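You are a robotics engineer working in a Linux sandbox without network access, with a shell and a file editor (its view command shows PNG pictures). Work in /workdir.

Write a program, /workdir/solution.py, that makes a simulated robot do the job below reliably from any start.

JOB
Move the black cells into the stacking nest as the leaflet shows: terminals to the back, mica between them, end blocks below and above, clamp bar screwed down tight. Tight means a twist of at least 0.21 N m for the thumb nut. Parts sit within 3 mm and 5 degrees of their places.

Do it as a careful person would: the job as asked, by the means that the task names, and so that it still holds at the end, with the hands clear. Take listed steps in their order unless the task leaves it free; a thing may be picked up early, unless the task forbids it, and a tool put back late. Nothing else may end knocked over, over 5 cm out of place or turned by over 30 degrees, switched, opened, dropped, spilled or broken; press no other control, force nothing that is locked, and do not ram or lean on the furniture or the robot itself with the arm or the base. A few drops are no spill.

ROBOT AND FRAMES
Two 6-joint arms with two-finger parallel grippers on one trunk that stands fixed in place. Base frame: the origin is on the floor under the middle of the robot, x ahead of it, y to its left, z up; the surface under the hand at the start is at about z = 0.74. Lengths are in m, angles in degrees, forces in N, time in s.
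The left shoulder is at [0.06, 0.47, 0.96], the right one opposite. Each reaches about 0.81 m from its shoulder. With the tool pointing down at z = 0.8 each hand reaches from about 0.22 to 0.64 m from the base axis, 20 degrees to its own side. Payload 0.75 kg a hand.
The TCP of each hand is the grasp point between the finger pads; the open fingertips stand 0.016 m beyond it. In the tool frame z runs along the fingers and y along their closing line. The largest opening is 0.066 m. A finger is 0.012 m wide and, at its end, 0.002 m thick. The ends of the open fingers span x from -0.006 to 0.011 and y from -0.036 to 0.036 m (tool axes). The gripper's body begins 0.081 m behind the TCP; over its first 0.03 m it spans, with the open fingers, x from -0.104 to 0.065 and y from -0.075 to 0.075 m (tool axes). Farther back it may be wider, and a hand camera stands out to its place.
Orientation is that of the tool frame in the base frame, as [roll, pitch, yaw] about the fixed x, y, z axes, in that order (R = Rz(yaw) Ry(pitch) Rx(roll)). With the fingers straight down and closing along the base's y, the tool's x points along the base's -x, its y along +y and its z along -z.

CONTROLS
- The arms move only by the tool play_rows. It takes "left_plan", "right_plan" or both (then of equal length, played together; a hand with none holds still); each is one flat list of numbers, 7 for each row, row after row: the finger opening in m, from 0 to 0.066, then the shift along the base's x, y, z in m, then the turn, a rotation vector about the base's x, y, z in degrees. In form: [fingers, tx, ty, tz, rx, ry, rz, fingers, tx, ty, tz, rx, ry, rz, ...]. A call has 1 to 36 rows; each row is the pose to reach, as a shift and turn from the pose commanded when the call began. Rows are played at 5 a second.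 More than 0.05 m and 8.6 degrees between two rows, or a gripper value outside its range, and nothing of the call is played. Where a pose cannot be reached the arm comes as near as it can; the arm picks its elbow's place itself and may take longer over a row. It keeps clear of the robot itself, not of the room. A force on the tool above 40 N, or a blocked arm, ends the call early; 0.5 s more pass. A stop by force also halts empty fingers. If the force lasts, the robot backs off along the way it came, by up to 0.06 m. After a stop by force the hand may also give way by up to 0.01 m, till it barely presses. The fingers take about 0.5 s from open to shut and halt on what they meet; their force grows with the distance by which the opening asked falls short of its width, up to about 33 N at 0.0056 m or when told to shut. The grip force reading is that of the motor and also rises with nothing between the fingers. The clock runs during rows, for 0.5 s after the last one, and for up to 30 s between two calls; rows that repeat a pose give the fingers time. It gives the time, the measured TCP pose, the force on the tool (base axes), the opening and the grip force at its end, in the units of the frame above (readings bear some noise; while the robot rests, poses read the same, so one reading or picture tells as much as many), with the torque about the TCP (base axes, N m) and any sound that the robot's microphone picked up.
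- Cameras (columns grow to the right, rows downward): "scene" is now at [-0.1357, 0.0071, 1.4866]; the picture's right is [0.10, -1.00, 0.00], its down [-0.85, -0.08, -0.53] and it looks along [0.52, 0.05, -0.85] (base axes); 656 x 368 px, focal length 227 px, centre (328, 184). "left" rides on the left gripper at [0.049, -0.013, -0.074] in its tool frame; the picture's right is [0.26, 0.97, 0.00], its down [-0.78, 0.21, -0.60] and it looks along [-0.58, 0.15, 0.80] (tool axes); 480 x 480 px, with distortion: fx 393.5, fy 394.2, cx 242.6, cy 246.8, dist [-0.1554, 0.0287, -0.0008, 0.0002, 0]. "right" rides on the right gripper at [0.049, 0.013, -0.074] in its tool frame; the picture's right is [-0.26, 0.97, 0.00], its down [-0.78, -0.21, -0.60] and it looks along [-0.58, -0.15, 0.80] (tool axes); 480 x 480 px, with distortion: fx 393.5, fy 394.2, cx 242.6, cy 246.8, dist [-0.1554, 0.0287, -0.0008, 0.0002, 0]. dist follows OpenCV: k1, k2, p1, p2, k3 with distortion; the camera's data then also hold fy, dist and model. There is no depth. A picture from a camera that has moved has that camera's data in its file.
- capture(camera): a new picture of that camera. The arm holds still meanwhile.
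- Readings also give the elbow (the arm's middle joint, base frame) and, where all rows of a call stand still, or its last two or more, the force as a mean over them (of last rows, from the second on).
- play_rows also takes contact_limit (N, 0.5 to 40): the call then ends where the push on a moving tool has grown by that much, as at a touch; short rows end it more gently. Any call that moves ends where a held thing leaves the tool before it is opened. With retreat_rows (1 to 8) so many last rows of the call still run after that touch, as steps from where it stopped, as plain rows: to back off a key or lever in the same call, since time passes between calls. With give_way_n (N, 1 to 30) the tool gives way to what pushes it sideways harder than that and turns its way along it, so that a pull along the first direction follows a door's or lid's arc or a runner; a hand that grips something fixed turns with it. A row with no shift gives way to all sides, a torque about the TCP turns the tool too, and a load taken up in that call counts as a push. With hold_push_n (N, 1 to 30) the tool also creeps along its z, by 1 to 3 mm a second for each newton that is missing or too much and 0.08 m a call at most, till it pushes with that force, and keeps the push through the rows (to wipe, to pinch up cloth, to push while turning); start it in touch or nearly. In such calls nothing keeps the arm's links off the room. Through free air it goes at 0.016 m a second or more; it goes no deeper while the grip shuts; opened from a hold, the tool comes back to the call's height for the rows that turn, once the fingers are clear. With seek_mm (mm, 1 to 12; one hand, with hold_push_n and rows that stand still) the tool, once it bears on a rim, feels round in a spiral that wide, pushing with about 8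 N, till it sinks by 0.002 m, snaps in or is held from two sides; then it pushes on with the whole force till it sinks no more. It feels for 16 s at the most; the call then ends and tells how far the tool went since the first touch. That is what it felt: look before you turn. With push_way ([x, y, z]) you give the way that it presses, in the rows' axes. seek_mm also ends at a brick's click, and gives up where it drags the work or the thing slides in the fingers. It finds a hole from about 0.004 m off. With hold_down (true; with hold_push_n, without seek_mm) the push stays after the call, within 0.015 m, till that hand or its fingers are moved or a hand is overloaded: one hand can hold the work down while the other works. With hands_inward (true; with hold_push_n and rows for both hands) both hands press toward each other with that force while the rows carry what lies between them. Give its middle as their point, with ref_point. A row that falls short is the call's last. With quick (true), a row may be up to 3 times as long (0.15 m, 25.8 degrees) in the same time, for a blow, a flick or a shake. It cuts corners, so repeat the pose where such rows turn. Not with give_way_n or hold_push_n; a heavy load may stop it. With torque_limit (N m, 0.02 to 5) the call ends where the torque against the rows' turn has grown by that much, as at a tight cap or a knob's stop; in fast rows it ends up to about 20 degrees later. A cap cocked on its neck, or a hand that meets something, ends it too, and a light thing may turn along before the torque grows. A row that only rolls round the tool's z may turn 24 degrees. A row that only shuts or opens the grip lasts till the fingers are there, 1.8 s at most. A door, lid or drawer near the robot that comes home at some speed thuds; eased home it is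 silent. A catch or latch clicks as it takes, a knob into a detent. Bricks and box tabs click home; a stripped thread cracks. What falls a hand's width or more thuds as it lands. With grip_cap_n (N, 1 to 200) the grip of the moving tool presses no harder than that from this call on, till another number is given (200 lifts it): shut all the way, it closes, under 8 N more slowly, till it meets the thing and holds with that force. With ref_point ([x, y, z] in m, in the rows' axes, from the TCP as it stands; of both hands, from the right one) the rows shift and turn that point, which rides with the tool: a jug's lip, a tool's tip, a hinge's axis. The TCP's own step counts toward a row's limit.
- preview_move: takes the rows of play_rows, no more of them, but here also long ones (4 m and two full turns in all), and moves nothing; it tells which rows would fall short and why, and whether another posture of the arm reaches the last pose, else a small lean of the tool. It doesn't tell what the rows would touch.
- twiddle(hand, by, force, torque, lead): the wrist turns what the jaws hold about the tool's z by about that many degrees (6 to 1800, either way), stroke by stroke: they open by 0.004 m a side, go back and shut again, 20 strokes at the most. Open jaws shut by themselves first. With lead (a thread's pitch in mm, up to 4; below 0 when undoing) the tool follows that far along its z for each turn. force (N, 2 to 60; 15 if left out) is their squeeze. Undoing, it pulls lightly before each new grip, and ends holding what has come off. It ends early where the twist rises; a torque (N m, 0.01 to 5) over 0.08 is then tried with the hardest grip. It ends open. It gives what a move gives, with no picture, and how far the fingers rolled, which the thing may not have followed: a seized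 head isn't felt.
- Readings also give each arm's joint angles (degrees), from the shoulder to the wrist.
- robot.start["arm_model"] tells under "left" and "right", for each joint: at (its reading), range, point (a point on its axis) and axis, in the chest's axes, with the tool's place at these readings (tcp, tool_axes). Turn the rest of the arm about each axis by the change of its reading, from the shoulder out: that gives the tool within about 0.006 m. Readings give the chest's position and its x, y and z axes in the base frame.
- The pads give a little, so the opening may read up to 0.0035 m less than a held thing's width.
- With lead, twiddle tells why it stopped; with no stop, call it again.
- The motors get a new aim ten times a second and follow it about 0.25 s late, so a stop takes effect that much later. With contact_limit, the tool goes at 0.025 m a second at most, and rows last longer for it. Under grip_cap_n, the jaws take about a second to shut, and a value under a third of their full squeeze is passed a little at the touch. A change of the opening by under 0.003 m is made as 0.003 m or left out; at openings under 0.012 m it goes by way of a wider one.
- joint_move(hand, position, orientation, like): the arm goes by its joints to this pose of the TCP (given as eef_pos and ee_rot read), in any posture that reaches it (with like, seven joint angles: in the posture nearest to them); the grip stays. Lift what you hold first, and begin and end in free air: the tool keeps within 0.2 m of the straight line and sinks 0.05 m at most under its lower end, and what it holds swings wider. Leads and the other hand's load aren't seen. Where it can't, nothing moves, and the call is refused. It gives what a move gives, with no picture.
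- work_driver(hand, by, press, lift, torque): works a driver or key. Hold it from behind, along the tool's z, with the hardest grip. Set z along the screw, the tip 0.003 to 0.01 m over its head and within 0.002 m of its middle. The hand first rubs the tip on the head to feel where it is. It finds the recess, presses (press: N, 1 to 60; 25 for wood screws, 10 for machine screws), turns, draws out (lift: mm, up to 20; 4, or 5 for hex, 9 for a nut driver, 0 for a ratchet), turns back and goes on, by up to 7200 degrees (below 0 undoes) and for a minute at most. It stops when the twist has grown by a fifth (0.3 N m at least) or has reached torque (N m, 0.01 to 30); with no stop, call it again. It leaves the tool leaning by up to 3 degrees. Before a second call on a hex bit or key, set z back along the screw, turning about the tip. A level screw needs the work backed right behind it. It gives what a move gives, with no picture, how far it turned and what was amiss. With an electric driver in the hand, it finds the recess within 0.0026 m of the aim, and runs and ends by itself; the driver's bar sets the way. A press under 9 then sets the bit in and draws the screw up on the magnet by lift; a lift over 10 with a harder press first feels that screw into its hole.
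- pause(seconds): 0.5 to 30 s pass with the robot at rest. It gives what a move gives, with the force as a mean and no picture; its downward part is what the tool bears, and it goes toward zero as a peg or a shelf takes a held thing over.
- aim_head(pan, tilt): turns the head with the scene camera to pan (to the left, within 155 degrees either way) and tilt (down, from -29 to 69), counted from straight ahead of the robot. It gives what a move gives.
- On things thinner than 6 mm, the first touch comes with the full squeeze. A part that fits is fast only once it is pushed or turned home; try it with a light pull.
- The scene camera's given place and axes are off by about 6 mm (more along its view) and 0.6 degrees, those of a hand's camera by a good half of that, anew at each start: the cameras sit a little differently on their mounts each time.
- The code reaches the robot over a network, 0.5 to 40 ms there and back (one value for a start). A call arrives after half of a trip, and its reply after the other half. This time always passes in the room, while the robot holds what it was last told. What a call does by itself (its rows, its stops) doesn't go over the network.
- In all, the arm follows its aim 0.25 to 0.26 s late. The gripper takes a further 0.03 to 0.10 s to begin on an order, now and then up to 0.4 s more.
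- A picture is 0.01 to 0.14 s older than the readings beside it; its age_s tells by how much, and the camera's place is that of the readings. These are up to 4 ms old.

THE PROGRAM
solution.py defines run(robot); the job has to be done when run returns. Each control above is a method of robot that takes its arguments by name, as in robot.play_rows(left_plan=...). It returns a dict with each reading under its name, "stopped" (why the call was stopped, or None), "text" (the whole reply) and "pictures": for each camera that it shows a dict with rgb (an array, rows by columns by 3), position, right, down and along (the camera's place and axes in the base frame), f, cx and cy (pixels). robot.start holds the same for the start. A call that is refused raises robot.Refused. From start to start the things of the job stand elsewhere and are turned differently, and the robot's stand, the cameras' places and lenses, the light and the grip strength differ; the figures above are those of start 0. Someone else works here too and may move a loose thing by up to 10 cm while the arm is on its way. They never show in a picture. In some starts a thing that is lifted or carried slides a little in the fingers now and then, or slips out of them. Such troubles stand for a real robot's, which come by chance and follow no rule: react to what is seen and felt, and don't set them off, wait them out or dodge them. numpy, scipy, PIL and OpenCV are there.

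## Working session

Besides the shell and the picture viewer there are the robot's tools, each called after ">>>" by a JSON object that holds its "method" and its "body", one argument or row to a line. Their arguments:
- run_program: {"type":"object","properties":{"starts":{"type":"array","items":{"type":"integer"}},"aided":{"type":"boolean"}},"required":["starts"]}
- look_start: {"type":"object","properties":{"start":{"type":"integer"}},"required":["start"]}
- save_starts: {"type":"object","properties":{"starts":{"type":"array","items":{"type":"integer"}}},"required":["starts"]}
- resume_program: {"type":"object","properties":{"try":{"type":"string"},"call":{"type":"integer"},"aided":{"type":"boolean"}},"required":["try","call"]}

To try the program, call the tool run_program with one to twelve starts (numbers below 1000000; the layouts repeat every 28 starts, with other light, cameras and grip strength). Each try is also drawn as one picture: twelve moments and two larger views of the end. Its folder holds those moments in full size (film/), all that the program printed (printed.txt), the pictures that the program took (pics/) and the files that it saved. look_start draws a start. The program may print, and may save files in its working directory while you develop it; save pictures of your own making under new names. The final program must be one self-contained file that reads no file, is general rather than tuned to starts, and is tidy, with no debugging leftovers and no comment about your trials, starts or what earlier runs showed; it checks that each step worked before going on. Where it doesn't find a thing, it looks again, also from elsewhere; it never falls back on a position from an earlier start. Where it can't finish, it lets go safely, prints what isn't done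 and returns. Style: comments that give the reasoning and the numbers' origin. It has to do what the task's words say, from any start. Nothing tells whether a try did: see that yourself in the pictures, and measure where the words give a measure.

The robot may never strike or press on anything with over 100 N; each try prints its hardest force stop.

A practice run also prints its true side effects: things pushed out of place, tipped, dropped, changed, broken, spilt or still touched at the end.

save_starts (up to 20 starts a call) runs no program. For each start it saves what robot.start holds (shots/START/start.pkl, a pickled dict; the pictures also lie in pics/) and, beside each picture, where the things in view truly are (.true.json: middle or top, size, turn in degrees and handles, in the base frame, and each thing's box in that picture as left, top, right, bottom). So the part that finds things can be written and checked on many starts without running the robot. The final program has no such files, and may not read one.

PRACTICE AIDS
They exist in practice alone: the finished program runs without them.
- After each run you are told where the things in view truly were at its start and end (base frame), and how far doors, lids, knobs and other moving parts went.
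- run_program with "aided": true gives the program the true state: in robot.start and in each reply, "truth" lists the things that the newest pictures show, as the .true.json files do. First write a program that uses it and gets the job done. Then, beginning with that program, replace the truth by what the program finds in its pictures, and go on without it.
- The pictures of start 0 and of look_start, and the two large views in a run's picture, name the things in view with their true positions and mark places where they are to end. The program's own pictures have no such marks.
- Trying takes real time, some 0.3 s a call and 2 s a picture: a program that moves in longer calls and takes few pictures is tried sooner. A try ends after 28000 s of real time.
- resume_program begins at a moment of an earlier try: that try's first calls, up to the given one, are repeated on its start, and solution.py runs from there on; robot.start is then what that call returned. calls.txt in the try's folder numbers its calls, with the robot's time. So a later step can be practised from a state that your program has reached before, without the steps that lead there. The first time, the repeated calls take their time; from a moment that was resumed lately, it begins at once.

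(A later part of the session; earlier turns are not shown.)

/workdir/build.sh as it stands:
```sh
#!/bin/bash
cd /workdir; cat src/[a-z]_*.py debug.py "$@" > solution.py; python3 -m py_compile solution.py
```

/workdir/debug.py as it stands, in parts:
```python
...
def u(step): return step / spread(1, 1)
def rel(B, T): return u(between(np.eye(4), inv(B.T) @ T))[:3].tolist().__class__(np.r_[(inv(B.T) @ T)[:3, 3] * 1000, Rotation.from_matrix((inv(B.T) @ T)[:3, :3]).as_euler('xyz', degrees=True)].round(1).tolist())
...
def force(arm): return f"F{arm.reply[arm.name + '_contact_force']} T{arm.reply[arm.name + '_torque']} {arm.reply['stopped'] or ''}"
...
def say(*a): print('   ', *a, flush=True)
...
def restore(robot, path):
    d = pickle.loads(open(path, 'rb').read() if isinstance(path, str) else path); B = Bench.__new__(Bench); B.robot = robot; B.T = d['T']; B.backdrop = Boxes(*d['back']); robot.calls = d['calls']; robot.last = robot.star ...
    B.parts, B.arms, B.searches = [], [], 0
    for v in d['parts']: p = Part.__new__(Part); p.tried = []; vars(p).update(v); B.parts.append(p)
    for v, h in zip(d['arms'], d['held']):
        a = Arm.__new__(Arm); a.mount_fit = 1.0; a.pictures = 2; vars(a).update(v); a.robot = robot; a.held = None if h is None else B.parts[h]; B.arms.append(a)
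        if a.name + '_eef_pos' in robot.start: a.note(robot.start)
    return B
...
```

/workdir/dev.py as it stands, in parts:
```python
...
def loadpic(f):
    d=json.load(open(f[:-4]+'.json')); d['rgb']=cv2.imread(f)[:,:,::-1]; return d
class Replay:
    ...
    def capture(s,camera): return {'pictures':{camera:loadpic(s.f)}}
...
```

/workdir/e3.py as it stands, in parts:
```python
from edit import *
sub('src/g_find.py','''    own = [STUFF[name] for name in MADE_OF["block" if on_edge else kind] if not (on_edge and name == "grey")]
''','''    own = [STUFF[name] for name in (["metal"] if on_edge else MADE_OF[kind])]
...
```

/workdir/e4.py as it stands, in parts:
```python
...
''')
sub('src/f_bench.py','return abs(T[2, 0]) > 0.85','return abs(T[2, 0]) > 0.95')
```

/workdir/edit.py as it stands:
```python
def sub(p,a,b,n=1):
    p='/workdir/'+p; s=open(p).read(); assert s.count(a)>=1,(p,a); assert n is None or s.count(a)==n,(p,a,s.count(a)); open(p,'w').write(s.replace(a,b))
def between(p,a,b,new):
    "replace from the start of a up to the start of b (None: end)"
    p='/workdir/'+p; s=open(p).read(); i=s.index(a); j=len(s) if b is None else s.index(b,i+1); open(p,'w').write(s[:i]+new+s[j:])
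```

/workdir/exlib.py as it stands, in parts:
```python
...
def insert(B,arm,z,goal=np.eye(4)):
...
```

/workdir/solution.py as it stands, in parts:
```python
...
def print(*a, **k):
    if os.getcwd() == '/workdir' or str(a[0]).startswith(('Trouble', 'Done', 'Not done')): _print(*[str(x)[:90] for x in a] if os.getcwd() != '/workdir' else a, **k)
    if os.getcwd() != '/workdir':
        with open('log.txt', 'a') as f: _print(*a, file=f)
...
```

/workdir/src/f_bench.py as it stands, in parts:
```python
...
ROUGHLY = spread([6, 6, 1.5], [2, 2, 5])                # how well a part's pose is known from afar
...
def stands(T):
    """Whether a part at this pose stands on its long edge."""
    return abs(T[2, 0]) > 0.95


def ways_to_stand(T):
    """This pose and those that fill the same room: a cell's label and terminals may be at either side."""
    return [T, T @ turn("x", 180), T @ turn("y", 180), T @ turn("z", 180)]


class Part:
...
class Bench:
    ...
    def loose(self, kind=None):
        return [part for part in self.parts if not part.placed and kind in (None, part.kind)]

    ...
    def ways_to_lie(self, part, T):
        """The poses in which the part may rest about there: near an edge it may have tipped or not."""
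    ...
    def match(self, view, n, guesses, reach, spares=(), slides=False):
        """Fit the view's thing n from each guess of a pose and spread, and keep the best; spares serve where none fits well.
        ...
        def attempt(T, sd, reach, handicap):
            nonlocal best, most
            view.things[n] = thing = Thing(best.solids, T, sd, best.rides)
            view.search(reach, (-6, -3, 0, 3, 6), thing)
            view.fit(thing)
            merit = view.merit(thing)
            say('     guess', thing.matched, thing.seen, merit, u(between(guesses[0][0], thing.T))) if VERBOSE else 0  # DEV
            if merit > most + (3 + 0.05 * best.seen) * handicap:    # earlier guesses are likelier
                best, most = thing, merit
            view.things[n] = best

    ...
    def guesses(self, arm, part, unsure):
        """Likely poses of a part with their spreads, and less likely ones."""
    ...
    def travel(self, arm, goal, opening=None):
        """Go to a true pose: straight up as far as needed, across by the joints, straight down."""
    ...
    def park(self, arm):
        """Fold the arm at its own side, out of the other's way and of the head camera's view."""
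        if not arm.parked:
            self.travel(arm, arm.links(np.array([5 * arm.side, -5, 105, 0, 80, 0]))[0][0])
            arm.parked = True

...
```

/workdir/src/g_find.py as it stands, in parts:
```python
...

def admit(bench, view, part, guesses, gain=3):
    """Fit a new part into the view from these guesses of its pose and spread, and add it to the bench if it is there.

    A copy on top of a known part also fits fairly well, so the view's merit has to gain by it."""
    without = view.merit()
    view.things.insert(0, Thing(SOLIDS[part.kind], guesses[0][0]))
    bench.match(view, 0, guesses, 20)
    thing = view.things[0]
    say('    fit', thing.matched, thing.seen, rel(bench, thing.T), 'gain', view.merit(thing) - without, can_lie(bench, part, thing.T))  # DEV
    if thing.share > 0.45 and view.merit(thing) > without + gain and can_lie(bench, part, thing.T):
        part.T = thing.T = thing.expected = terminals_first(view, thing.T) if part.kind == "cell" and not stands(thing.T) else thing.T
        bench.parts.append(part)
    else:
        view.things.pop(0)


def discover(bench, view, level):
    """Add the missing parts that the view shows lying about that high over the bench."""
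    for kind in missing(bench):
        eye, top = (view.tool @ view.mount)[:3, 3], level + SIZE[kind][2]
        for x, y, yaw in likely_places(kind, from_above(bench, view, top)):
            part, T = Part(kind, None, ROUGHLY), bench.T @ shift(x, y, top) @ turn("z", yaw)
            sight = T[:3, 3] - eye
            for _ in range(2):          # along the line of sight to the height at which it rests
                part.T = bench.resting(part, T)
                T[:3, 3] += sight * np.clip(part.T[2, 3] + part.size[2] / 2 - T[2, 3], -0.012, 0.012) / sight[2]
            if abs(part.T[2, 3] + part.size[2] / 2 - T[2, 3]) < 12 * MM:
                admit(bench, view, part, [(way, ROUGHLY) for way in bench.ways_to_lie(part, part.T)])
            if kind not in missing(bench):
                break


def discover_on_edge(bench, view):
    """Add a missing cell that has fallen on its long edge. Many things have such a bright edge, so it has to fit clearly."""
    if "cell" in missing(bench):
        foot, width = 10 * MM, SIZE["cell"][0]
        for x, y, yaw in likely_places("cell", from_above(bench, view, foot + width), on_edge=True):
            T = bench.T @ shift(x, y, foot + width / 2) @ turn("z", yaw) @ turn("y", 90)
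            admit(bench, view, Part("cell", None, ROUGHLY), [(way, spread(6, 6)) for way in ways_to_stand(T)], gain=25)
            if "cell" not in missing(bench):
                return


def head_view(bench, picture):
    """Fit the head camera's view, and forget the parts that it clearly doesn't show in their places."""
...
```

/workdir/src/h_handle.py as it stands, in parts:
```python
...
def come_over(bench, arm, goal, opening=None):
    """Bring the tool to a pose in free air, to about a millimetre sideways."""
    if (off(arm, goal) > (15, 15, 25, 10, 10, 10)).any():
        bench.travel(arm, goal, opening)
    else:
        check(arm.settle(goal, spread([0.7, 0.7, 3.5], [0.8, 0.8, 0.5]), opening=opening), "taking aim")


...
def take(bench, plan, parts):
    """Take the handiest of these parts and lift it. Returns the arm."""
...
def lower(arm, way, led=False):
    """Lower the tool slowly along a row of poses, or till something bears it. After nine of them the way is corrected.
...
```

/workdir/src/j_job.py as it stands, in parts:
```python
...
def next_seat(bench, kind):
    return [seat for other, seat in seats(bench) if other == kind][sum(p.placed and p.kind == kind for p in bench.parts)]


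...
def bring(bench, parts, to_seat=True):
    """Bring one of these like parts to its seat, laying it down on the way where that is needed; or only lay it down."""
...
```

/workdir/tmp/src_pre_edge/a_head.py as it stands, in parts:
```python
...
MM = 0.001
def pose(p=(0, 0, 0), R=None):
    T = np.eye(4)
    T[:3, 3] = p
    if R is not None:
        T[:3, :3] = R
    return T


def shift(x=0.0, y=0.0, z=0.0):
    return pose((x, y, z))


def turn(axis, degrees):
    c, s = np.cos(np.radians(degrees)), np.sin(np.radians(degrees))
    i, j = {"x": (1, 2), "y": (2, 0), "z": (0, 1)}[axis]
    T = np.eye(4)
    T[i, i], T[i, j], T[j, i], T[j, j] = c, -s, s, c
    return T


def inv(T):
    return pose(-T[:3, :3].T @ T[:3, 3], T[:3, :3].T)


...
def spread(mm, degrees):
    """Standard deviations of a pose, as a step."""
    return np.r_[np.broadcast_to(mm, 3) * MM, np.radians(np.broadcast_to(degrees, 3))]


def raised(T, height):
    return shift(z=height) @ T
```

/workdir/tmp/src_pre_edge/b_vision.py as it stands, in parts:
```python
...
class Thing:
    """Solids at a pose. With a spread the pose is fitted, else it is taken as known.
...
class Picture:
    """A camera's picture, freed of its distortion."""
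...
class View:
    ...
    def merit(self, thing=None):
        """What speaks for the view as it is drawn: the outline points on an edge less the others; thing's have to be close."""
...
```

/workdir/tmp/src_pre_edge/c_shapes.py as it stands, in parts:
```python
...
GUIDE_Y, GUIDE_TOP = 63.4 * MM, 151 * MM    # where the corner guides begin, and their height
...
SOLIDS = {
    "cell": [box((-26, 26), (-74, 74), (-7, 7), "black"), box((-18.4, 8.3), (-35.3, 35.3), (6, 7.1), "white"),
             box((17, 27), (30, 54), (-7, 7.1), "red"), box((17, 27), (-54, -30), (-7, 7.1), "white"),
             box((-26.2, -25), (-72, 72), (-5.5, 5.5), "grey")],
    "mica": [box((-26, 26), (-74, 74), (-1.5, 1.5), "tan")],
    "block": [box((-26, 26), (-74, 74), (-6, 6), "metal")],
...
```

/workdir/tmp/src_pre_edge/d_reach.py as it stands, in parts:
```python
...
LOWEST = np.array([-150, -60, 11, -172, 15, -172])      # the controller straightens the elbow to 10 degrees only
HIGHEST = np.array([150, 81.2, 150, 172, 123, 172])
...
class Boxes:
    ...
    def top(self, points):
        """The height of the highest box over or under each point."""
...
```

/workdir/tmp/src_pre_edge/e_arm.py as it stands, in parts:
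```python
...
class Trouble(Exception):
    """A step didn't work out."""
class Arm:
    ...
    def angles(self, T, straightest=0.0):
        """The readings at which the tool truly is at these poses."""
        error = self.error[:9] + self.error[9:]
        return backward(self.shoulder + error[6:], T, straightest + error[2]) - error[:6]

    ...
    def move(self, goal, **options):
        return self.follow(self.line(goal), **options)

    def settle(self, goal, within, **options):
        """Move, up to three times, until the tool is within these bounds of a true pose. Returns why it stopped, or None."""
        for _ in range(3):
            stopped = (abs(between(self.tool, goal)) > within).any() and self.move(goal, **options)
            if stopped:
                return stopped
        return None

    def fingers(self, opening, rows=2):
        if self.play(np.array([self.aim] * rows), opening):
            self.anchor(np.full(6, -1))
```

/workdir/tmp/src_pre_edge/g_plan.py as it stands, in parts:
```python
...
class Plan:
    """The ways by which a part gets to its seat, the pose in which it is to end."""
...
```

```bash
cd /workdir; cat src/[a-z]_*.py | grep -v '# DEV' > solution.py; python3 - <<'E'
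import ast,builtins,re
s=open('solution.py').read(); t=ast.parse(s)
defined=set(dir(builtins)); used=set()
for n in ast.walk(t):
    if isinstance(n,(ast.FunctionDef,ast.ClassDef)): defined.add(n.name)
    if isinstance(n,ast.arg): defined.add(n.arg)
    if isinstance(n,ast.Name): (defined if isinstance(n.ctx,ast.Store) else used).add(n.id)
    if isinstance(n,ast.alias): defined.add((n.asname or n.name).split('.')[0])
    if isinstance(n,ast.ExceptHandler) and n.name: defined.add(n.name)
print('undefined',used-defined)
attrs={n.attr for n in ast.walk(t) if isinstance(n,ast.Attribute) and isinstance(n.ctx,ast.Load)}
print('unused',sorted(defined-set(dir(builtins))-used-attrs))
print('attrs never read',{n.attr for n in ast.walk(t) if isinstance(n,ast.Attribute) and isinstance(n.ctx,ast.Store)}-attrs)
for f in ast.walk(t):
    if isinstance(f,ast.FunctionDef):
        st={n.id for n in ast.walk(f) if isinstance(n,ast.Name) and isinstance(n.ctx,ast.Store)}|{a.arg for a in f.args.args}
        ld={n.id for n in ast.walk(f) if isinstance(n,ast.Name) and isinstance(n.ctx,ast.Load)}
        if st-ld-{'_','self'}: print(f.name,st-ld-{'_'})
print(len(s.splitlines()),max(map(len,s.splitlines())),sum(len(l)>130 for l in s.splitlines()))
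E
sed -n 1,38p solution.py; cat src/d_reach.py
```

```text
undefined set()
unused ['_', '__add__', '__init__']
attrs never read set()
2034 137 11
"""Stack six cells with mica and end blocks in the stacking nest and clamp them."""
import itertools

import cv2
import numpy as np
from scipy.linalg import block_diag
from scipy.ndimage import maximum_filter
from scipy.optimize import linprog
from scipy.spatial import ConvexHull
from scipy.spatial.transform import Rotation

# ---------------------------------------------------------------------------
# Poses are 4 x 4 matrices. Lengths are in m, angles in degrees.
# ---------------------------------------------------------------------------
MM = 0.001


def pose(p=(0, 0, 0), R=None):
    T = np.eye(4)
    T[:3, 3] = p
    if R is not None:
        T[:3, :3] = R
    return T


def shift(x=0.0, y=0.0, z=0.0):
    return pose((x, y, z))


def turn(axis, degrees):
    c, s = np.cos(np.radians(degrees)), np.sin(np.radians(degrees))
    i, j = {"x": (1, 2), "y": (2, 0), "z": (0, 1)}[axis]
    T = np.eye(4)
    T[i, i], T[i, j], T[j, i], T[j, j] = c, -s, s, c
    return T


def inv(T):


# ---------------------------------------------------------------------------
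# Reach and room. An arm's six angles are: swing of the shoulder, slope of the
# upper arm from the vertical, bend of the elbow, and the wrist's roll, pitch and
# roll. Lengths and ranges are those of robot.start["arm_model"].
# ---------------------------------------------------------------------------
UPPER_ARM, FOREARM, HAND = 0.3059, 0.3, 0.1997
LOWEST = np.array([-150, -60, 11, -172, 15, -172])      # the controller straightens the elbow to 10 degrees only
HIGHEST = np.array([150, 81.2, 150, 172, 123, 172])
SPARE = np.array([5, 1, 4, 5, 5, 5])                    # what a plan leaves of each range for corrections


def turns(axis, degrees):
    """Rotation matrices about one axis for an array of angles."""
    c, s = np.cos(np.radians(np.ravel(degrees))), np.sin(np.radians(np.ravel(degrees)))
    i, j = {"x": (1, 2), "y": (2, 0), "z": (0, 1)}[axis]
    R = np.tile(np.eye(3), (len(c), 1, 1))
    R[:, i, i], R[:, i, j], R[:, j, i], R[:, j, j] = c, -s, s, c
    return R


def poses(p, R):
    T = np.tile(np.eye(4), (len(R), 1, 1))
    T[:, :3, :3], T[:, :3, 3] = R, p
    return T


def forward(shoulder, q):
    """For rows of angles: poses of the tool, of the link before its roll, and of the forearm at the wrist."""
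    q = np.atleast_2d(q)
    swing = turns("z", q[:, 0])
    fore = swing @ turns("y", q[:, 1] + q[:, 2])
    wrist = shoulder + UPPER_ARM * (swing @ turns("y", q[:, 1]))[:, :, 2] + FOREARM * fore[:, :, 2]
    fore = fore @ turns("z", q[:, 3])
    link = fore @ turns("y", q[:, 4])
    tcp = wrist + HAND * link[:, :, 2]
    return poses(tcp, link @ turns("z", q[:, 5])), poses(tcp, link), poses(wrist, fore)


def backward(shoulder, T, straightest=0.0):
    """Rows of angles for tool poses, elbow up. Where the elbow would be straighter than asked, the tool falls short."""
    T = np.reshape(T, (-1, 4, 4))
    w = T[:, :3, 3] - HAND * T[:, :3, 2] - shoulder
    bend = np.arccos(np.clip(((w ** 2).sum(1) - UPPER_ARM ** 2 - FOREARM ** 2) / (2 * UPPER_ARM * FOREARM), -1, 1))
    bend = np.maximum(bend, np.radians(straightest))
    slope = (np.arctan2(np.hypot(w[:, 0], w[:, 1]), w[:, 2])
             - np.arctan2(FOREARM * np.sin(bend), UPPER_ARM + FOREARM * np.cos(bend)))
    q = np.degrees([np.arctan2(w[:, 1], w[:, 0]), slope, bend])
    M = (turns("z", q[0]) @ turns("y", q[1] + q[2])).transpose(0, 2, 1) @ T[:, :3, :3]
    wrist = [np.arctan2(M[:, 1, 2], M[:, 0, 2]), np.arccos(np.clip(M[:, 2, 2], -1, 1)), np.arctan2(M[:, 2, 1], -M[:, 2, 0])]
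    return np.vstack([q, np.degrees(wrist)]).T


class Boxes:
    """Boxes for the check of room: their poses and half sizes."""

    def __init__(self, T=(), half=()):
        self.T, self.half = np.reshape(T, (-1, 4, 4)), np.reshape(half, (-1, 3))

    @classmethod
    def of(cls, *ranges):
        """From ranges of x, y and z in mm."""
        ranges = np.array(ranges, float) * MM
        return cls([pose(r.mean(1)) for r in ranges], abs(ranges[:, :, 1] - ranges[:, :, 0]) / 2)

    def at(self, T):
        return Boxes(T @ self.T, self.half)

    def __add__(self, other):
        return Boxes(np.concatenate([self.T, other.T]), np.concatenate([self.half, other.half]))

    def widened(self, margin):
        return Boxes(self.T, self.half + (margin, margin, 0))

    def top(self, points):
        """The height of the highest box over or under each point."""
        top = np.full(points.shape[:-1], -1.0)
        for T, half in zip(self.T, self.half):
            local, up = (points - T[:3, 3]) @ T[:3, :3], T[2, :3] + 1e-9
            ends = (np.sign(up) * half - local) / up, (-np.sign(up) * half - local) / up
            leave, enter = ends[0].min(-1), ends[1].max(-1)
            top = np.where(enter < leave, np.maximum(top, points[..., 2] + leave), top)
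        return top


def gaps(T, moving, fixed, far=0.03):
    """The least distance, up to far, between boxes carried to each pose T and fixed ones; below 0 they overlap."""
    A = (np.reshape(T, (-1, 1, 4, 4)) @ moving.T)
    least = np.full(len(A), far)
    if not len(fixed.T):
        return least
    span_a = (abs(A[..., :3, :3]) @ moving.half[:, :, None])[..., 0]
    span_b = (abs(fixed.T[:, :3, :3]) @ fixed.half[:, :, None])[..., 0]
    near = np.ones(A.shape[:2] + (len(fixed.T),), bool)
    for k in range(3):
        near &= abs(A[:, :, None, k, 3] - fixed.T[:, k, 3]) < span_a[:, :, None, k] + span_b[:, k] + far
    n, i, j = np.nonzero(near)
    # Two boxes are apart along one of 15 axes: their own, and those across an edge of each.
    back = A[n, i, :3, :3].transpose(0, 2, 1)
    R, t = back @ fixed.T[j, :3, :3], back @ (fixed.T[j, :3, 3:] - A[n, i, :3, 3:])
    theirs = R.transpose(0, 2, 1)
    across = np.cross(np.eye(3)[:, None], theirs[:, None]).reshape(-1, 9, 3)
    axes = np.concatenate([np.broadcast_to(np.eye(3), R.shape), theirs, across], 1)
    apart = (abs(axes @ t) - abs(axes) @ moving.half[i, :, None] - abs(axes @ R) @ fixed.half[j, :, None])[..., 0]
    length = np.linalg.norm(axes, axis=2)
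    np.minimum.at(least, n, np.where(length > 1e-3, apart / (length + 1e-9), -1).max(1, initial=-1))
    return least


def finger_boxes(opening):
    """The fingers in the tool's frame, without their last 6 mm: those are meant to come close to things."""
    half = opening / 2 / MM
    steps = (((-4, 11), (1, 6), (0, 10)), ((-9, 14), (2, 12), (-12, 0)), ((-16, 18), (3, 20), (-27, -12)),
             ((-25, 25), (5, 26), (-50, -27)), ((-19, 19), (5, 26), (-72, -50)))
    return Boxes.of(*((x, (s * (half + y[0]), s * (half + y[1])), z) for x, y, z in steps for s in (-1, 1)))


def body_boxes(side):
    """The rest of the hand in its tool frame, as the other hand's camera measured it."""
    body = Boxes.of(((-19, 19), (-75, 75), (-97, -72)), ((-37, 14), (-15, 15), (-135, -72)),
                    ((19, 50), (-side * 20, -side * 6), (-90, -78)))
    housing = Boxes.of(((-24, 45), (-23, 23), (-13, 13))).at(shift(-85 * MM, 0, -113 * MM) @ turn("y", 25))
    camera = Boxes.of(((-8, 8), (-side * 26, -side * 3), (-8, 8))).at(shift(54 * MM, 0, -80 * MM) @ turn("y", -36))
    return body + housing + camera


def fixture_boxes():
    """The bench and what stands fixed on it."""
    ranges = [((-600, 600), (-900, 900), (-50, 0)), ((-69, 69), (-121, 123), (0, 9)),
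              ((-152, 129), (123, 462), (0, 9)), ((-55, 55), (-117, 117), (0, 22))]
    for sx, sy in itertools.product((-1, 1), repeat=2):
        ranges += [((sx * 27, sx * 38.5), (sy * 63.4, sy * 80), (22, 151)), ((sx * 16.4, sx * 27), (sy * 74.7, sy * 80), (22, 151)),
                   ((sx * 38, sx * 52), (sy * 69, sy * 74), (22, 70))]
    for y in (-97, 97):
        ranges += [((-8, 8), (y - 8.5, y + 8.5), (22, 145)), ((-4, 4), (y - 4, y + 4), (145, 171))]
    ranges += [((-119, 105), (y + s * inner, y + s * 80), (0, top))
               for y in (207, 380) for s in (-1, 1) for inner, top in ((53, 16), (76, 20))]
    ranges += [((-170, 145), (y - 4.5, y + 4.5), (0, 10)) for y in RAILS]
    return Boxes.of(*ranges)


FIXTURE_BOXES = fixture_boxes()
DECK = Boxes.of(((-300, 178), (-600, 600), (0, 838)))   # the robot's own body, as far as preview_move keeps the hands off it
LINK_BOXES = Boxes.of(((-34, 13), (-15, 15), (-168, -132)), ((-34, 2), (-25, 25), (-168, -132)),
                      ((-20, 13), (-25, 25), (-215, -168)))
FOREARM_BOXES = Boxes.of(((-19, 19), (-24, 24), (-300, 15)))
TIP = np.array([4, 0, 15.7]) * MM       # between the fingers' ends, in the tool's frame
```

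```bash
cd /workdir; cat ex38.py | head -40; grep -n CHECKPOINT runs/048_start208/log.txt | head -4; ls runs | tail -3
```

```text
RESUME='/workdir/runs/044_start178/ck287.pkl'
_first=[True]
def STOP(B):
    if _first:
        _first.pop()
        seat=next_seat(B,'mica'); plan=Plan(B,'mica',seat)
        arm=take(B,plan,B.loose('mica')); part=arm.held
        flip=turn('z',180*round((heading(arm.tool@part.T)-heading(seat))/180))
        def at(x,y,z,tilt,yaw): return seat@shift(x*MM,y*MM,z*MM)@turn('z',yaw)@turn('y',tilt)@flip@inv(part.T)
        for _ in range(2):
            come_over(B,arm,at(-3,0,80,-41,0)); look_at_held(B,arm)
        say('room',B.room(arm,arm.angles(at(-3,0,19,-41,3)),B.obstacles(),0.062))
        for p in ((-3,0,50,-41,0),(-3,0,22,-41,0),(-3,0.8,19.5,-41,3),(-3,0.8,18.5,-41,3)):
            arm.move(at(*p),pace=0.4,free=False); look_at_held(B,arm)
        arm.fingers(0.063,3)
        raise Trouble('test')
    return sum(p.placed for p in B.parts) >= 9 or max(a.reply['t'] for a in B.arms) > 1000
Bench.__init__ = lambda s, r: None
72:CHECKPOINT 0 call 18 t=44.4,52.7 cpu=14
92:CHECKPOINT 0 call 45 t=94.7,58.0 cpu=19
110:CHECKPOINT 0 call 67 t=128.9,58.0 cpu=22
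136:CHECKPOINT 1 call 94 t=176.6,58.0 cpu=32
048_start216
048_start219
048_start222
```

```bash
cd /workdir; cat > ex39.py <<'E'
RESUME='/workdir/runs/048_start208/ck94.pkl'
_first=[True]
def STOP(B):
    if _first:
        _first.pop()
        L,R=B.arms
        seat=next_seat(B,'cell'); plan=Plan(B,'cell',seat)
        arm=take(B,plan,B.loose('cell')); part=arm.held; assert arm is L
        come_over(B,L,raised(L.tool,0.12))
        C=shift(0.37,0.0,0.97)@turn('z',-15)
        ways=[C@turn('y',-90)@turn('z',z) for z in (180,0)]
        qs=[L.angles(T@inv(part.T))[0] for T in ways]; say(qs)
        T=[T for T,q in zip(ways,qs) if ((q>LOWEST+3)&(q<HIGHEST-3)).all()][0]
        B.travel(L,T@inv(part.T)); L.settle(T@inv(part.T),spread(2,2)); L.parked=True
        T=L.tool@part.T; say('cell',rel(B,T))
        tool=C@shift(0,-0.036,0.026)@turn('z',90)@turn('y',180)
        tools=[tool,tool@turn('z',180)]; qs=[R.angles(t)[0] for t in tools]; say(qs)
        tool=tools[int(np.argmin([abs(q[5]) for q in qs]))]
        B.travel(R,raised(tool,0.04),0.05); R.settle(raised(tool,0.04),spread(1.5,1.5)); R.settle(tool,spread(2,2),pace=0.4)
        B.robot.capture(camera='right')
        R.fingers(0.0,4); say('right',R.opening)
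        L.fingers(0.066,3); L.held=None
        L.move(L.tool@shift(z=-0.04),pace=0.5); L.parked=False
        R.held=part; part.T=inv(R.tool)@T
        R.move(raised(R.tool,0.05)); L.move(shift(0,0.15,0.0)@L.tool); B.park(L)
        B.robot.capture(camera='right')
        goal=B.T@shift(-0.192,-0.05,0.028)@turn('z',-5)@inv(C)@T@inv(part.T)
        come_over(B,R,raised(goal,0.03)); R.settle(raised(goal,0.03),spread(1.5,1))
        lower(R,np.array([raised(goal,h*MM) for h in (20,15,10,5,0,-4,-8)])); say(force(R))
        R.fingers(0.04,3); R.held=None; B.parts.remove(part)
        R.move(raised(R.tool,0.06),pace=0.4)
        raise Trouble('test')
    mine=B.parts[-1]
    if not stands(mine.T) and mine.kind=='cell' and not mine.placed and len(_done)==0:
        _done.append(1); bring(B,[mine])
    return bool(_done) or max(a.reply['t'] for a in B.arms) > 700
_done=[]
Bench.__init__ = lambda s, r: None
E
./build.sh ex39.py
```

```text
(no output)
```

>>> {"method": "resume_program", "body": {
  "try": "048_start208",
  "call": 94
}}

```text
start 208: the program ran to its end; ended at 335 s after 73 calls; force stops 0; side effects: none; picture: runs/049_start208/film.png
truly, at the start (base frame, m): end block middle [0.34, -0.06, 0.756], turned -90.0 degrees; black cell middle [0.385, 0.357, 0.763], turned -90.0 degrees; mica strip middle [0.334, -0.235, 0.751], turned -89.0 degrees; black cell middle [0.471, 0.357, 0.763], turned 90.0 degrees; mica strip middle [0.425, -0.06, 0.751], turned -91.0 degrees; black cell middle [0.565, 0.357, 0.763], turned -90.0 degrees; mica strip middle [0.418, -0.243, 0.751], turned -90.0 degrees; black cell middle [0.385, 0.53, 0.763], turned -90.0 degrees; mica strip middle [0.549, -0.06, 0.751], turned -95.0 degrees;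 black cell middle [0.475, 0.53, 0.763], turned -90.0 degrees; mica strip middle [0.502, -0.228, 0.751], turned -91.0 degrees; black cell middle [0.561, 0.53, 0.763], turned 90.0 degrees; end block middle [0.632, -0.091, 0.754], turned -90.0 degrees; clamp bar middle [0.335, 0.142, 0.746], turned -91.0 degrees; thumb nut middle [0.599, 0.113, 0.749], turned 3.0 degrees; thumb nut middle [0.589, 0.171, 0.749], turned 5.0 degrees
truly, at the end (base frame, m): end block middle [0.479, 0.151, 0.768], turned -90.0 degrees; black cell middle [0.385, 0.357, 0.763], turned -90.0 degrees; mica strip middle [0.334, -0.235, 0.751], turned -89.0 degrees; black cell middle [0.471, 0.357, 0.763], turned 90.0 degrees; mica strip middle [0.425, -0.06, 0.751], turned -91.0 degrees; black cell middle [0.565, 0.357, 0.763], turned -90.0 degrees; mica strip middle [0.418, -0.243, 0.751], turned -90.0 degrees; black cell middle [0.289, 0.102, 0.768], turned 85.0 degrees; mica strip middle [0.549, -0.06, 0.751], turned -95.0 degrees; black cell middle [0.475, 0.53, 0.763], turned -90.0 degrees; mica strip middle [0.502, -0.228, 0.751], turned -91.0 degrees; black cell middle [0.561, 0.53, 0.763], turned 90.0 degrees; end block middle [0.632, -0.091, 0.754], turned -90.0 degrees; clamp bar middle [0.335, 0.142, 0.746], turned -91.0 degrees; thumb nut middle [0.291, 0.362, 0.749], turned 106.0 degrees; thumb nut middle [0.295, 0.3, 0.749], turned 101.0 degrees
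Trouble: test
Trouble: a cell isn't where it was
Not done: the nuts aren't both tight. A cell isn't in place. A mica isn't in place. A bloc
```

```bash
cd /workdir; grep -v "head \|candidate\|  fit" runs/049_start208/log.txt | cut -c1-200 | head -80; ls runs/049_start208/pics | head -30
```

```text
CHECKPOINT 1 call 94 t=176.6,176.6 cpu=0
  look0 c96 left fix 345/366 d=[ 0.4 -1.   2.  -0.2  0.1  0.2] | 218/237 d=[ 0.  -2.2 -1.9 -0.1 -0.3  0.2]
    take cell left lean15.0 tilt0.0 yaw0.0 x2.0 al-36.0 d-4.0 off [ 0.2  2.7 33.   0.4  0.8  0.2]
  look1 c99 left fix 312/342 d=[-0.3  0.1 -0.2 -0.   0.1  0. ] | 239/261 d=[ 0.  -0.2 -0.2 -0.2  0.1 -0. ]
    take cell left lean15.0 tilt0.0 yaw0.0 x2.0 al-36.0 d-4.0 off [ 0.3  0.  19.8  0.3  0.1  0. ]
    at grip [ 0.9 -0.2  0.8  0.2 -0.   0.4] touch False F[0.6, 0.0, 1.7] T[-0.07, 0.1, -0.02] 
    opening 0.0555 32.7
  look2 c103 left fix 324/345 d=[ 0.3 -0.   0.1 -0.  -0.   0. ] | 205/275 d=[ 0.8 -2.1 -0.4  1.4 -0.7 -1.2]
    held lean14.1 tilt-1.7 yaw-0.8 x1.7 al-37.0 d-3.8 at [-94.0, 379.0, 57.1, -1.0, 1.1, 1.2] 0.0555
    [array([-74.2,  47.5,  82.7,  97.6,  76.3, 145.1]), array([-72.6,  45.6,  88.4, 124.8,  59.5, -48.6])]
    cell [-95.8, -161.0, 228.1, -124.4, 89.7, 40.5]
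    [array([ 53.4,  45.9,  39.3,   2.8,  91.1, -19.4]), array([ 53.4,  45.9,  39.3,   2.8,  91.1, 160.6])]
    right 0.0137
    F[-0.4, -0.3, 20.2] T[-0.52, 0.19, 0.05] 
Trouble: test
  look3 c131 scene fix 555/610 d=[-5.6  2.1  0.  -0.1 -0.6 -0.1]
  look4 c133 left fix 154/192 d=[-0.2 -0.4  0.2 -0.1 -0.3 -0. ] | 141/143 d=[-0.6 -0.1  0.1 -0.2  1.6  0.3]
  look5 c135 left fix 423/458 d=[-0.4 -0.5  1.1  0.  -0.   0.2] | 26/29 d=[-1.8 -0.5 -0.  -0.2 -0.   0.1]
  look6 c137 left fix 249/266 d=[-0.2 -0.3 -0.2 -0.1 -0.2 -0.1] | 135/137 d=[-0.  -0.5  0.2  0.2  1.1  0.1]
  look7 c139 left fix 574/656 d=[ 0.1 -1.   0.6  0.2  0.1  0.1] | 25/30 d=[-0.9 -0.7  0.1 -0.3  0.1  0.2]
  look8 c142 right fix 585/704 d=[-1.  -0.8 -0.1 -0.2  0.1  0.1] | 103/103 d=[-0.1 -0.8 -0.5  0.3  0.4 -0. ]
  look9 c144 right fix 232/290 d=[ 0.3  0.3 -0.3 -0.  -0.1 -0.1] | 98/98 d=[-0.5  0.3 -0.4  0.3  0.5  0.2]
    missing []
CHECKPOINT 1 call 144 t=275.6,284.1 cpu=10
  look10 c147 left fix 388/432 d=[0.2 0.3 0.9 0.2 0.1 0.1] | 76/198 d=[ 4.   5.9 -1.1  2.9  1.1 -1.3]
Trouble: a cell isn't where it was
  look11 c151 scene fix 561/613 d=[-6.8  2.3 -0.4 -0.1 -0.7 -0.1]
  look12 c153 left fix 177/217 d=[ 0.3 -0.8 -0.2 -0.3 -0.3 -0.2] | 140/142 d=[-0.3 -0.2  0.2 -0.1  1.4 -0.2]
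  look13 c155 left fix 411/456 d=[-0.  -0.3  0.6  0.   0.1  0.2] | 24/29 d=[ 0.1 -0.4  0.  -0.1  0.   0.3]
  look14 c157 left fix 244/268 d=[ 0.2 -0.7 -0.4 -0.1 -0.2 -0.1] | 135/137 d=[-0.1 -0.1  0.2  0.3  1.3 -0. ]
  look15 c159 left fix 304/340 d=[ 0.7  0.2  0.4 -0.   0.1  0. ] | 79/139 d=[-5.7  0.9 -0.7 -0.2  2.7  1.3]
  look16 c161 left fix 578/657 d=[-0.  -0.6  0.1  0.1  0.1  0.1] | 24/29 d=[ 0.  -0.   0.  -0.3  0.2  0.2]
  look17 c164 right fix 559/687 d=[-0.3 -0.3 -0.1 -0.1  0.1  0.1] | 101/101 d=[-0.2 -0.7 -0.4  0.2  0.6  0. ]
  look18 c166 right fix 238/297 d=[ 0.6  0.3  0.4  0.  -0.1 -0.1] | 97/97 d=[ 0.  -0.1 -0.3  0.3  0.5 -0. ]
    missing []
CHECKPOINT 1 call 166 t=322.6,331.1 cpu=18
Not done: the nuts aren't both tight. A cell isn't in place. A mica isn't in place. A block isn't in place. A bar isn't in place. A nut isn't in place.
117_left.json
117_left.png
120_left.json
120_left.png
124_left.json
124_left.png
135_right.json
135_right.png
145_right.json
145_right.png
157_scene.json
157_scene.png
159_left.json
159_left.png
161_left.json
161_left.png
163_left.json
163_left.png
166_left.json
166_left.png
169_right.json
169_right.png
171_right.json
171_right.png
175_left.json
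175_left.png
179_scene.json
179_scene.png
181_left.json
181_left.png
```

View /workdir/runs/049_start208/film.png

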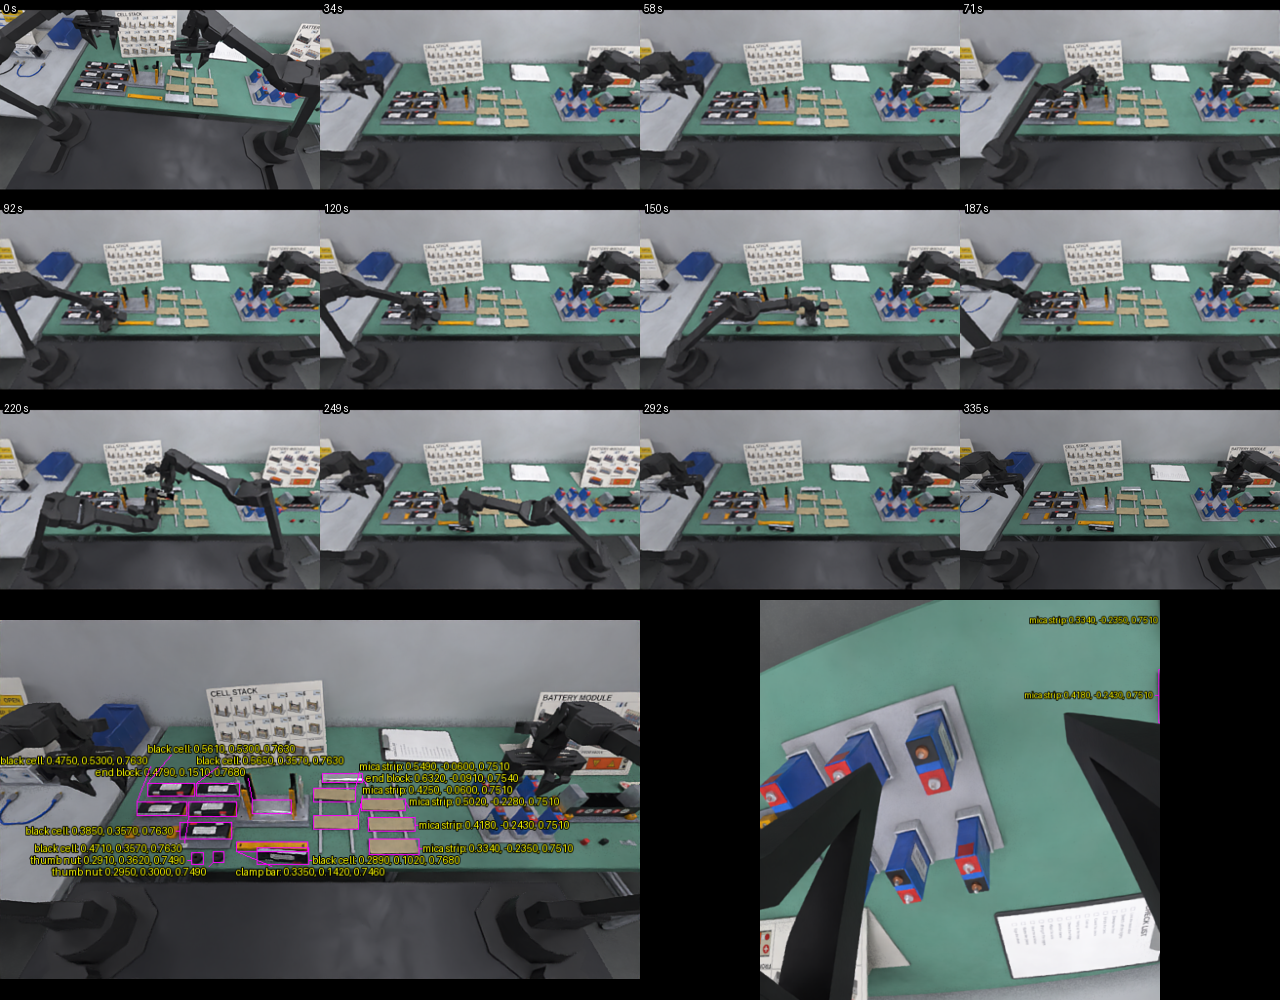

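```bash
cd /workdir; grep "candidate\|  fit\|look3 \|look11 " runs/049_start208/log.txt | cut -c1-200 | head -30; cat > e5.py <<'E'
from edit import *
sub('src/g_find.py','''def admit(bench, view, part, guesses, gain=3):
    """Fit a new part into the view from these guesses of its pose and spread, and add it to the bench if it is there.

    A copy on top of a known part also fits fairly well, so the view's merit has to gain by it."""
    without = view.merit()
    view.things.insert(0, Thing(SOLIDS[part.kind], guesses[0][0]))
    bench.match(view, 0, guesses, 20)
    thing = view.things[0]
''','''def admit(bench, view, part, lying, standing):
    """Fit a new part into the view from these guesses of its pose, and add it to the bench if it is there."""
    without = view.merit()
    view.things.insert(0, Thing(SOLIDS[part.kind], np.eye(4)))
    bench.match(view, 0, [(T, ROUGHLY) for T in lying], 20, [(T, spread(6, 6)) for T in standing])
    thing = view.things[0]
    # A copy on top of a known part also fits fairly well, and so does any bright edge for a standing cell,
    # but they explain little more of the picture.
    gain = 25 if stands(thing.T) else 3
''')
sub('src/g_find.py','''                admit(bench, view, part, [(way, ROUGHLY) for way in bench.ways_to_lie(part, part.T)])
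''','''                # Seen at a slant, the label of a cell that stands on its edge looks much like that of one that lies.
                label = pose(sight * (part.size[0] / 2 - part.size[2]) / sight[2]) @ T
                on_edge = label @ turn("y", -90 * np.sign(sight @ T[:3, 0])) @ shift(z=-part.size[2] / 2)
                admit(bench, view, part, bench.ways_to_lie(part, part.T), ways_to_stand(on_edge) if kind == "cell" else [])
''')
sub('src/g_find.py','''            admit(bench, view, Part("cell", None, ROUGHLY), [(way, spread(6, 6)) for way in ways_to_stand(T)], gain=25)
''','''            admit(bench, view, Part("cell", None, ROUGHLY), [], ways_to_stand(T))
''')
sub('src/g_find.py','''    """Add a missing cell that has fallen on its long edge. Many things have such a bright edge, so it has to fit clearly."""''','''    """Add a missing cell that has fallen on its long edge, by the bright side that is then on top."""''')
sub('src/f_bench.py',"u(between(guesses[0][0], thing.T))","u(between(T, thing.T))")
E
python3 e5.py; cat > t36.py <<'E'
exec(open('dev.py').read())
import warnings; warnings.simplefilter('ignore')
def scenes(run): return sorted(glob.glob(glob.glob(f'/workdir/runs/{run}*')[0]+'/pics/*scene.png'),key=lambda p:int(os.path.basename(p).split('_')[0]))
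for run,ck,fs in (('049_start208','ck144',scenes('049_start208')[-2:]),('048_start208','ck372',scenes('048_start208')[2:4])):
  for f in fs:
    B=restore(Replay(None),f'runs/{run}/{ck}.pkl')
    if run[2]=='9': B.parts.pop()
    v=head_view(B,Picture(loadpic(f))); k=len(B.parts); t=time.time()
    for level in (8*MM,34*MM,GUIDE_TOP): discover(B,v,level)
    print('>>',f,'flat',[(p.kind,rel(B,p.T),p.T[:3,2].round(2).tolist()) for p in B.parts[k:]],round(time.time()-t,1))
    discover_on_edge(B,v); print('>>   then',[(p.kind,rel(B,p.T),p.T[:3,2].round(2).tolist()) for p in B.parts[k:]],round(time.time()-t,1))
E
python3 t36.py | grep -v "head "
```

```text
      candidate cell [-94. 213.] 0 -0.08
        fit 96 101 [-105.3, 201.1, 35.7, -0.1, 0.7, -0.4] gain 6 True
  look3 c131 scene fix 555/610 d=[-5.6  2.1  0.  -0.1 -0.6 -0.1]
  look11 c151 scene fix 561/613 d=[-6.8  2.3 -0.4 -0.1 -0.7 -0.1]
      candidate cell [-94. 213.] 0 -0.07
        fit 100 105 [-105.8, 201.2, 35.6, -0.1, 0.6, -0.4] gain 5 True
>> /workdir/runs/049_start208/pics/157_scene.png flat [('cell', [-105.8, 201.2, 35.6, -0.1, 0.6, -0.4], [0.01, 0.0, 1.0])] 0.8
>>   then [('cell', [-105.8, 201.2, 35.6, -0.1, 0.6, -0.4], [0.01, 0.0, 1.0])] 0.8
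      candidate cell [-94. 207.] 0 -0.09
        fit 103 107 [-106.0, 200.8, 35.7, -0.3, 0.6, -0.5] gain 9 True
>> /workdir/runs/049_start208/pics/179_scene.png flat [('cell', [-106.0, 200.8, 35.7, -0.3, 0.6, -0.5], [0.01, 0.0, 1.0])] 0.7
>>   then [('cell', [-106.0, 200.8, 35.7, -0.3, 0.6, -0.5], [0.01, 0.0, 1.0])] 0.7
      candidate cell [ 8. -6.] 175 -0.13
>> /workdir/runs/048_start208/pics/435_scene.png flat [] 1.6
      candidate cell [293. 246.] 110 0.46
        fit 9 30 [292.3, 247.4, 36.0, 8.6, 89.5, 116.4] gain -11 False
      candidate cell [-19. 207.] 155 0.45
        fit 51 60 [-21.0, 206.4, 34.4, -20.1, 88.1, 137.3] gain 44 True
>>   then [('cell', [-21.0, 206.4, 34.4, -20.1, 88.1, 137.3], [-0.92, 0.38, 0.03])] 2.4
      candidate cell [ 8. -3.] 175 -0.12
      candidate cell [-13. 498.] 10 0.27
>> /workdir/runs/048_start208/pics/448_scene.png flat [] 1.6
      candidate cell [-43. -18.] 0 0.5
        fit 10 31 [-42.5, -18.1, 36.4, 122.3, 89.7, 121.9] gain -5 False
      candidate cell [293. 246.] 110 0.46
        fit 10 30 [292.3, 247.4, 36.0, 8.2, 89.3, 115.8] gain -10 False
      candidate cell [ 278. -174.] 95 0.43
        fit 4 18 [278.0, -173.8, 36.0, -85.6, 89.9, 8.6] gain -15 False
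      candidate cell [-22. 204.] 155 0.41
        fit 63 72 [-22.6, 205.1, 36.0, -4.8, 88.2, 152.6] gain 54 True
>>   then [('cell', [-22.6, 205.1, 36.0, -4.8, 88.2, 152.6], [-0.92, 0.38, 0.03])] 2.9
```

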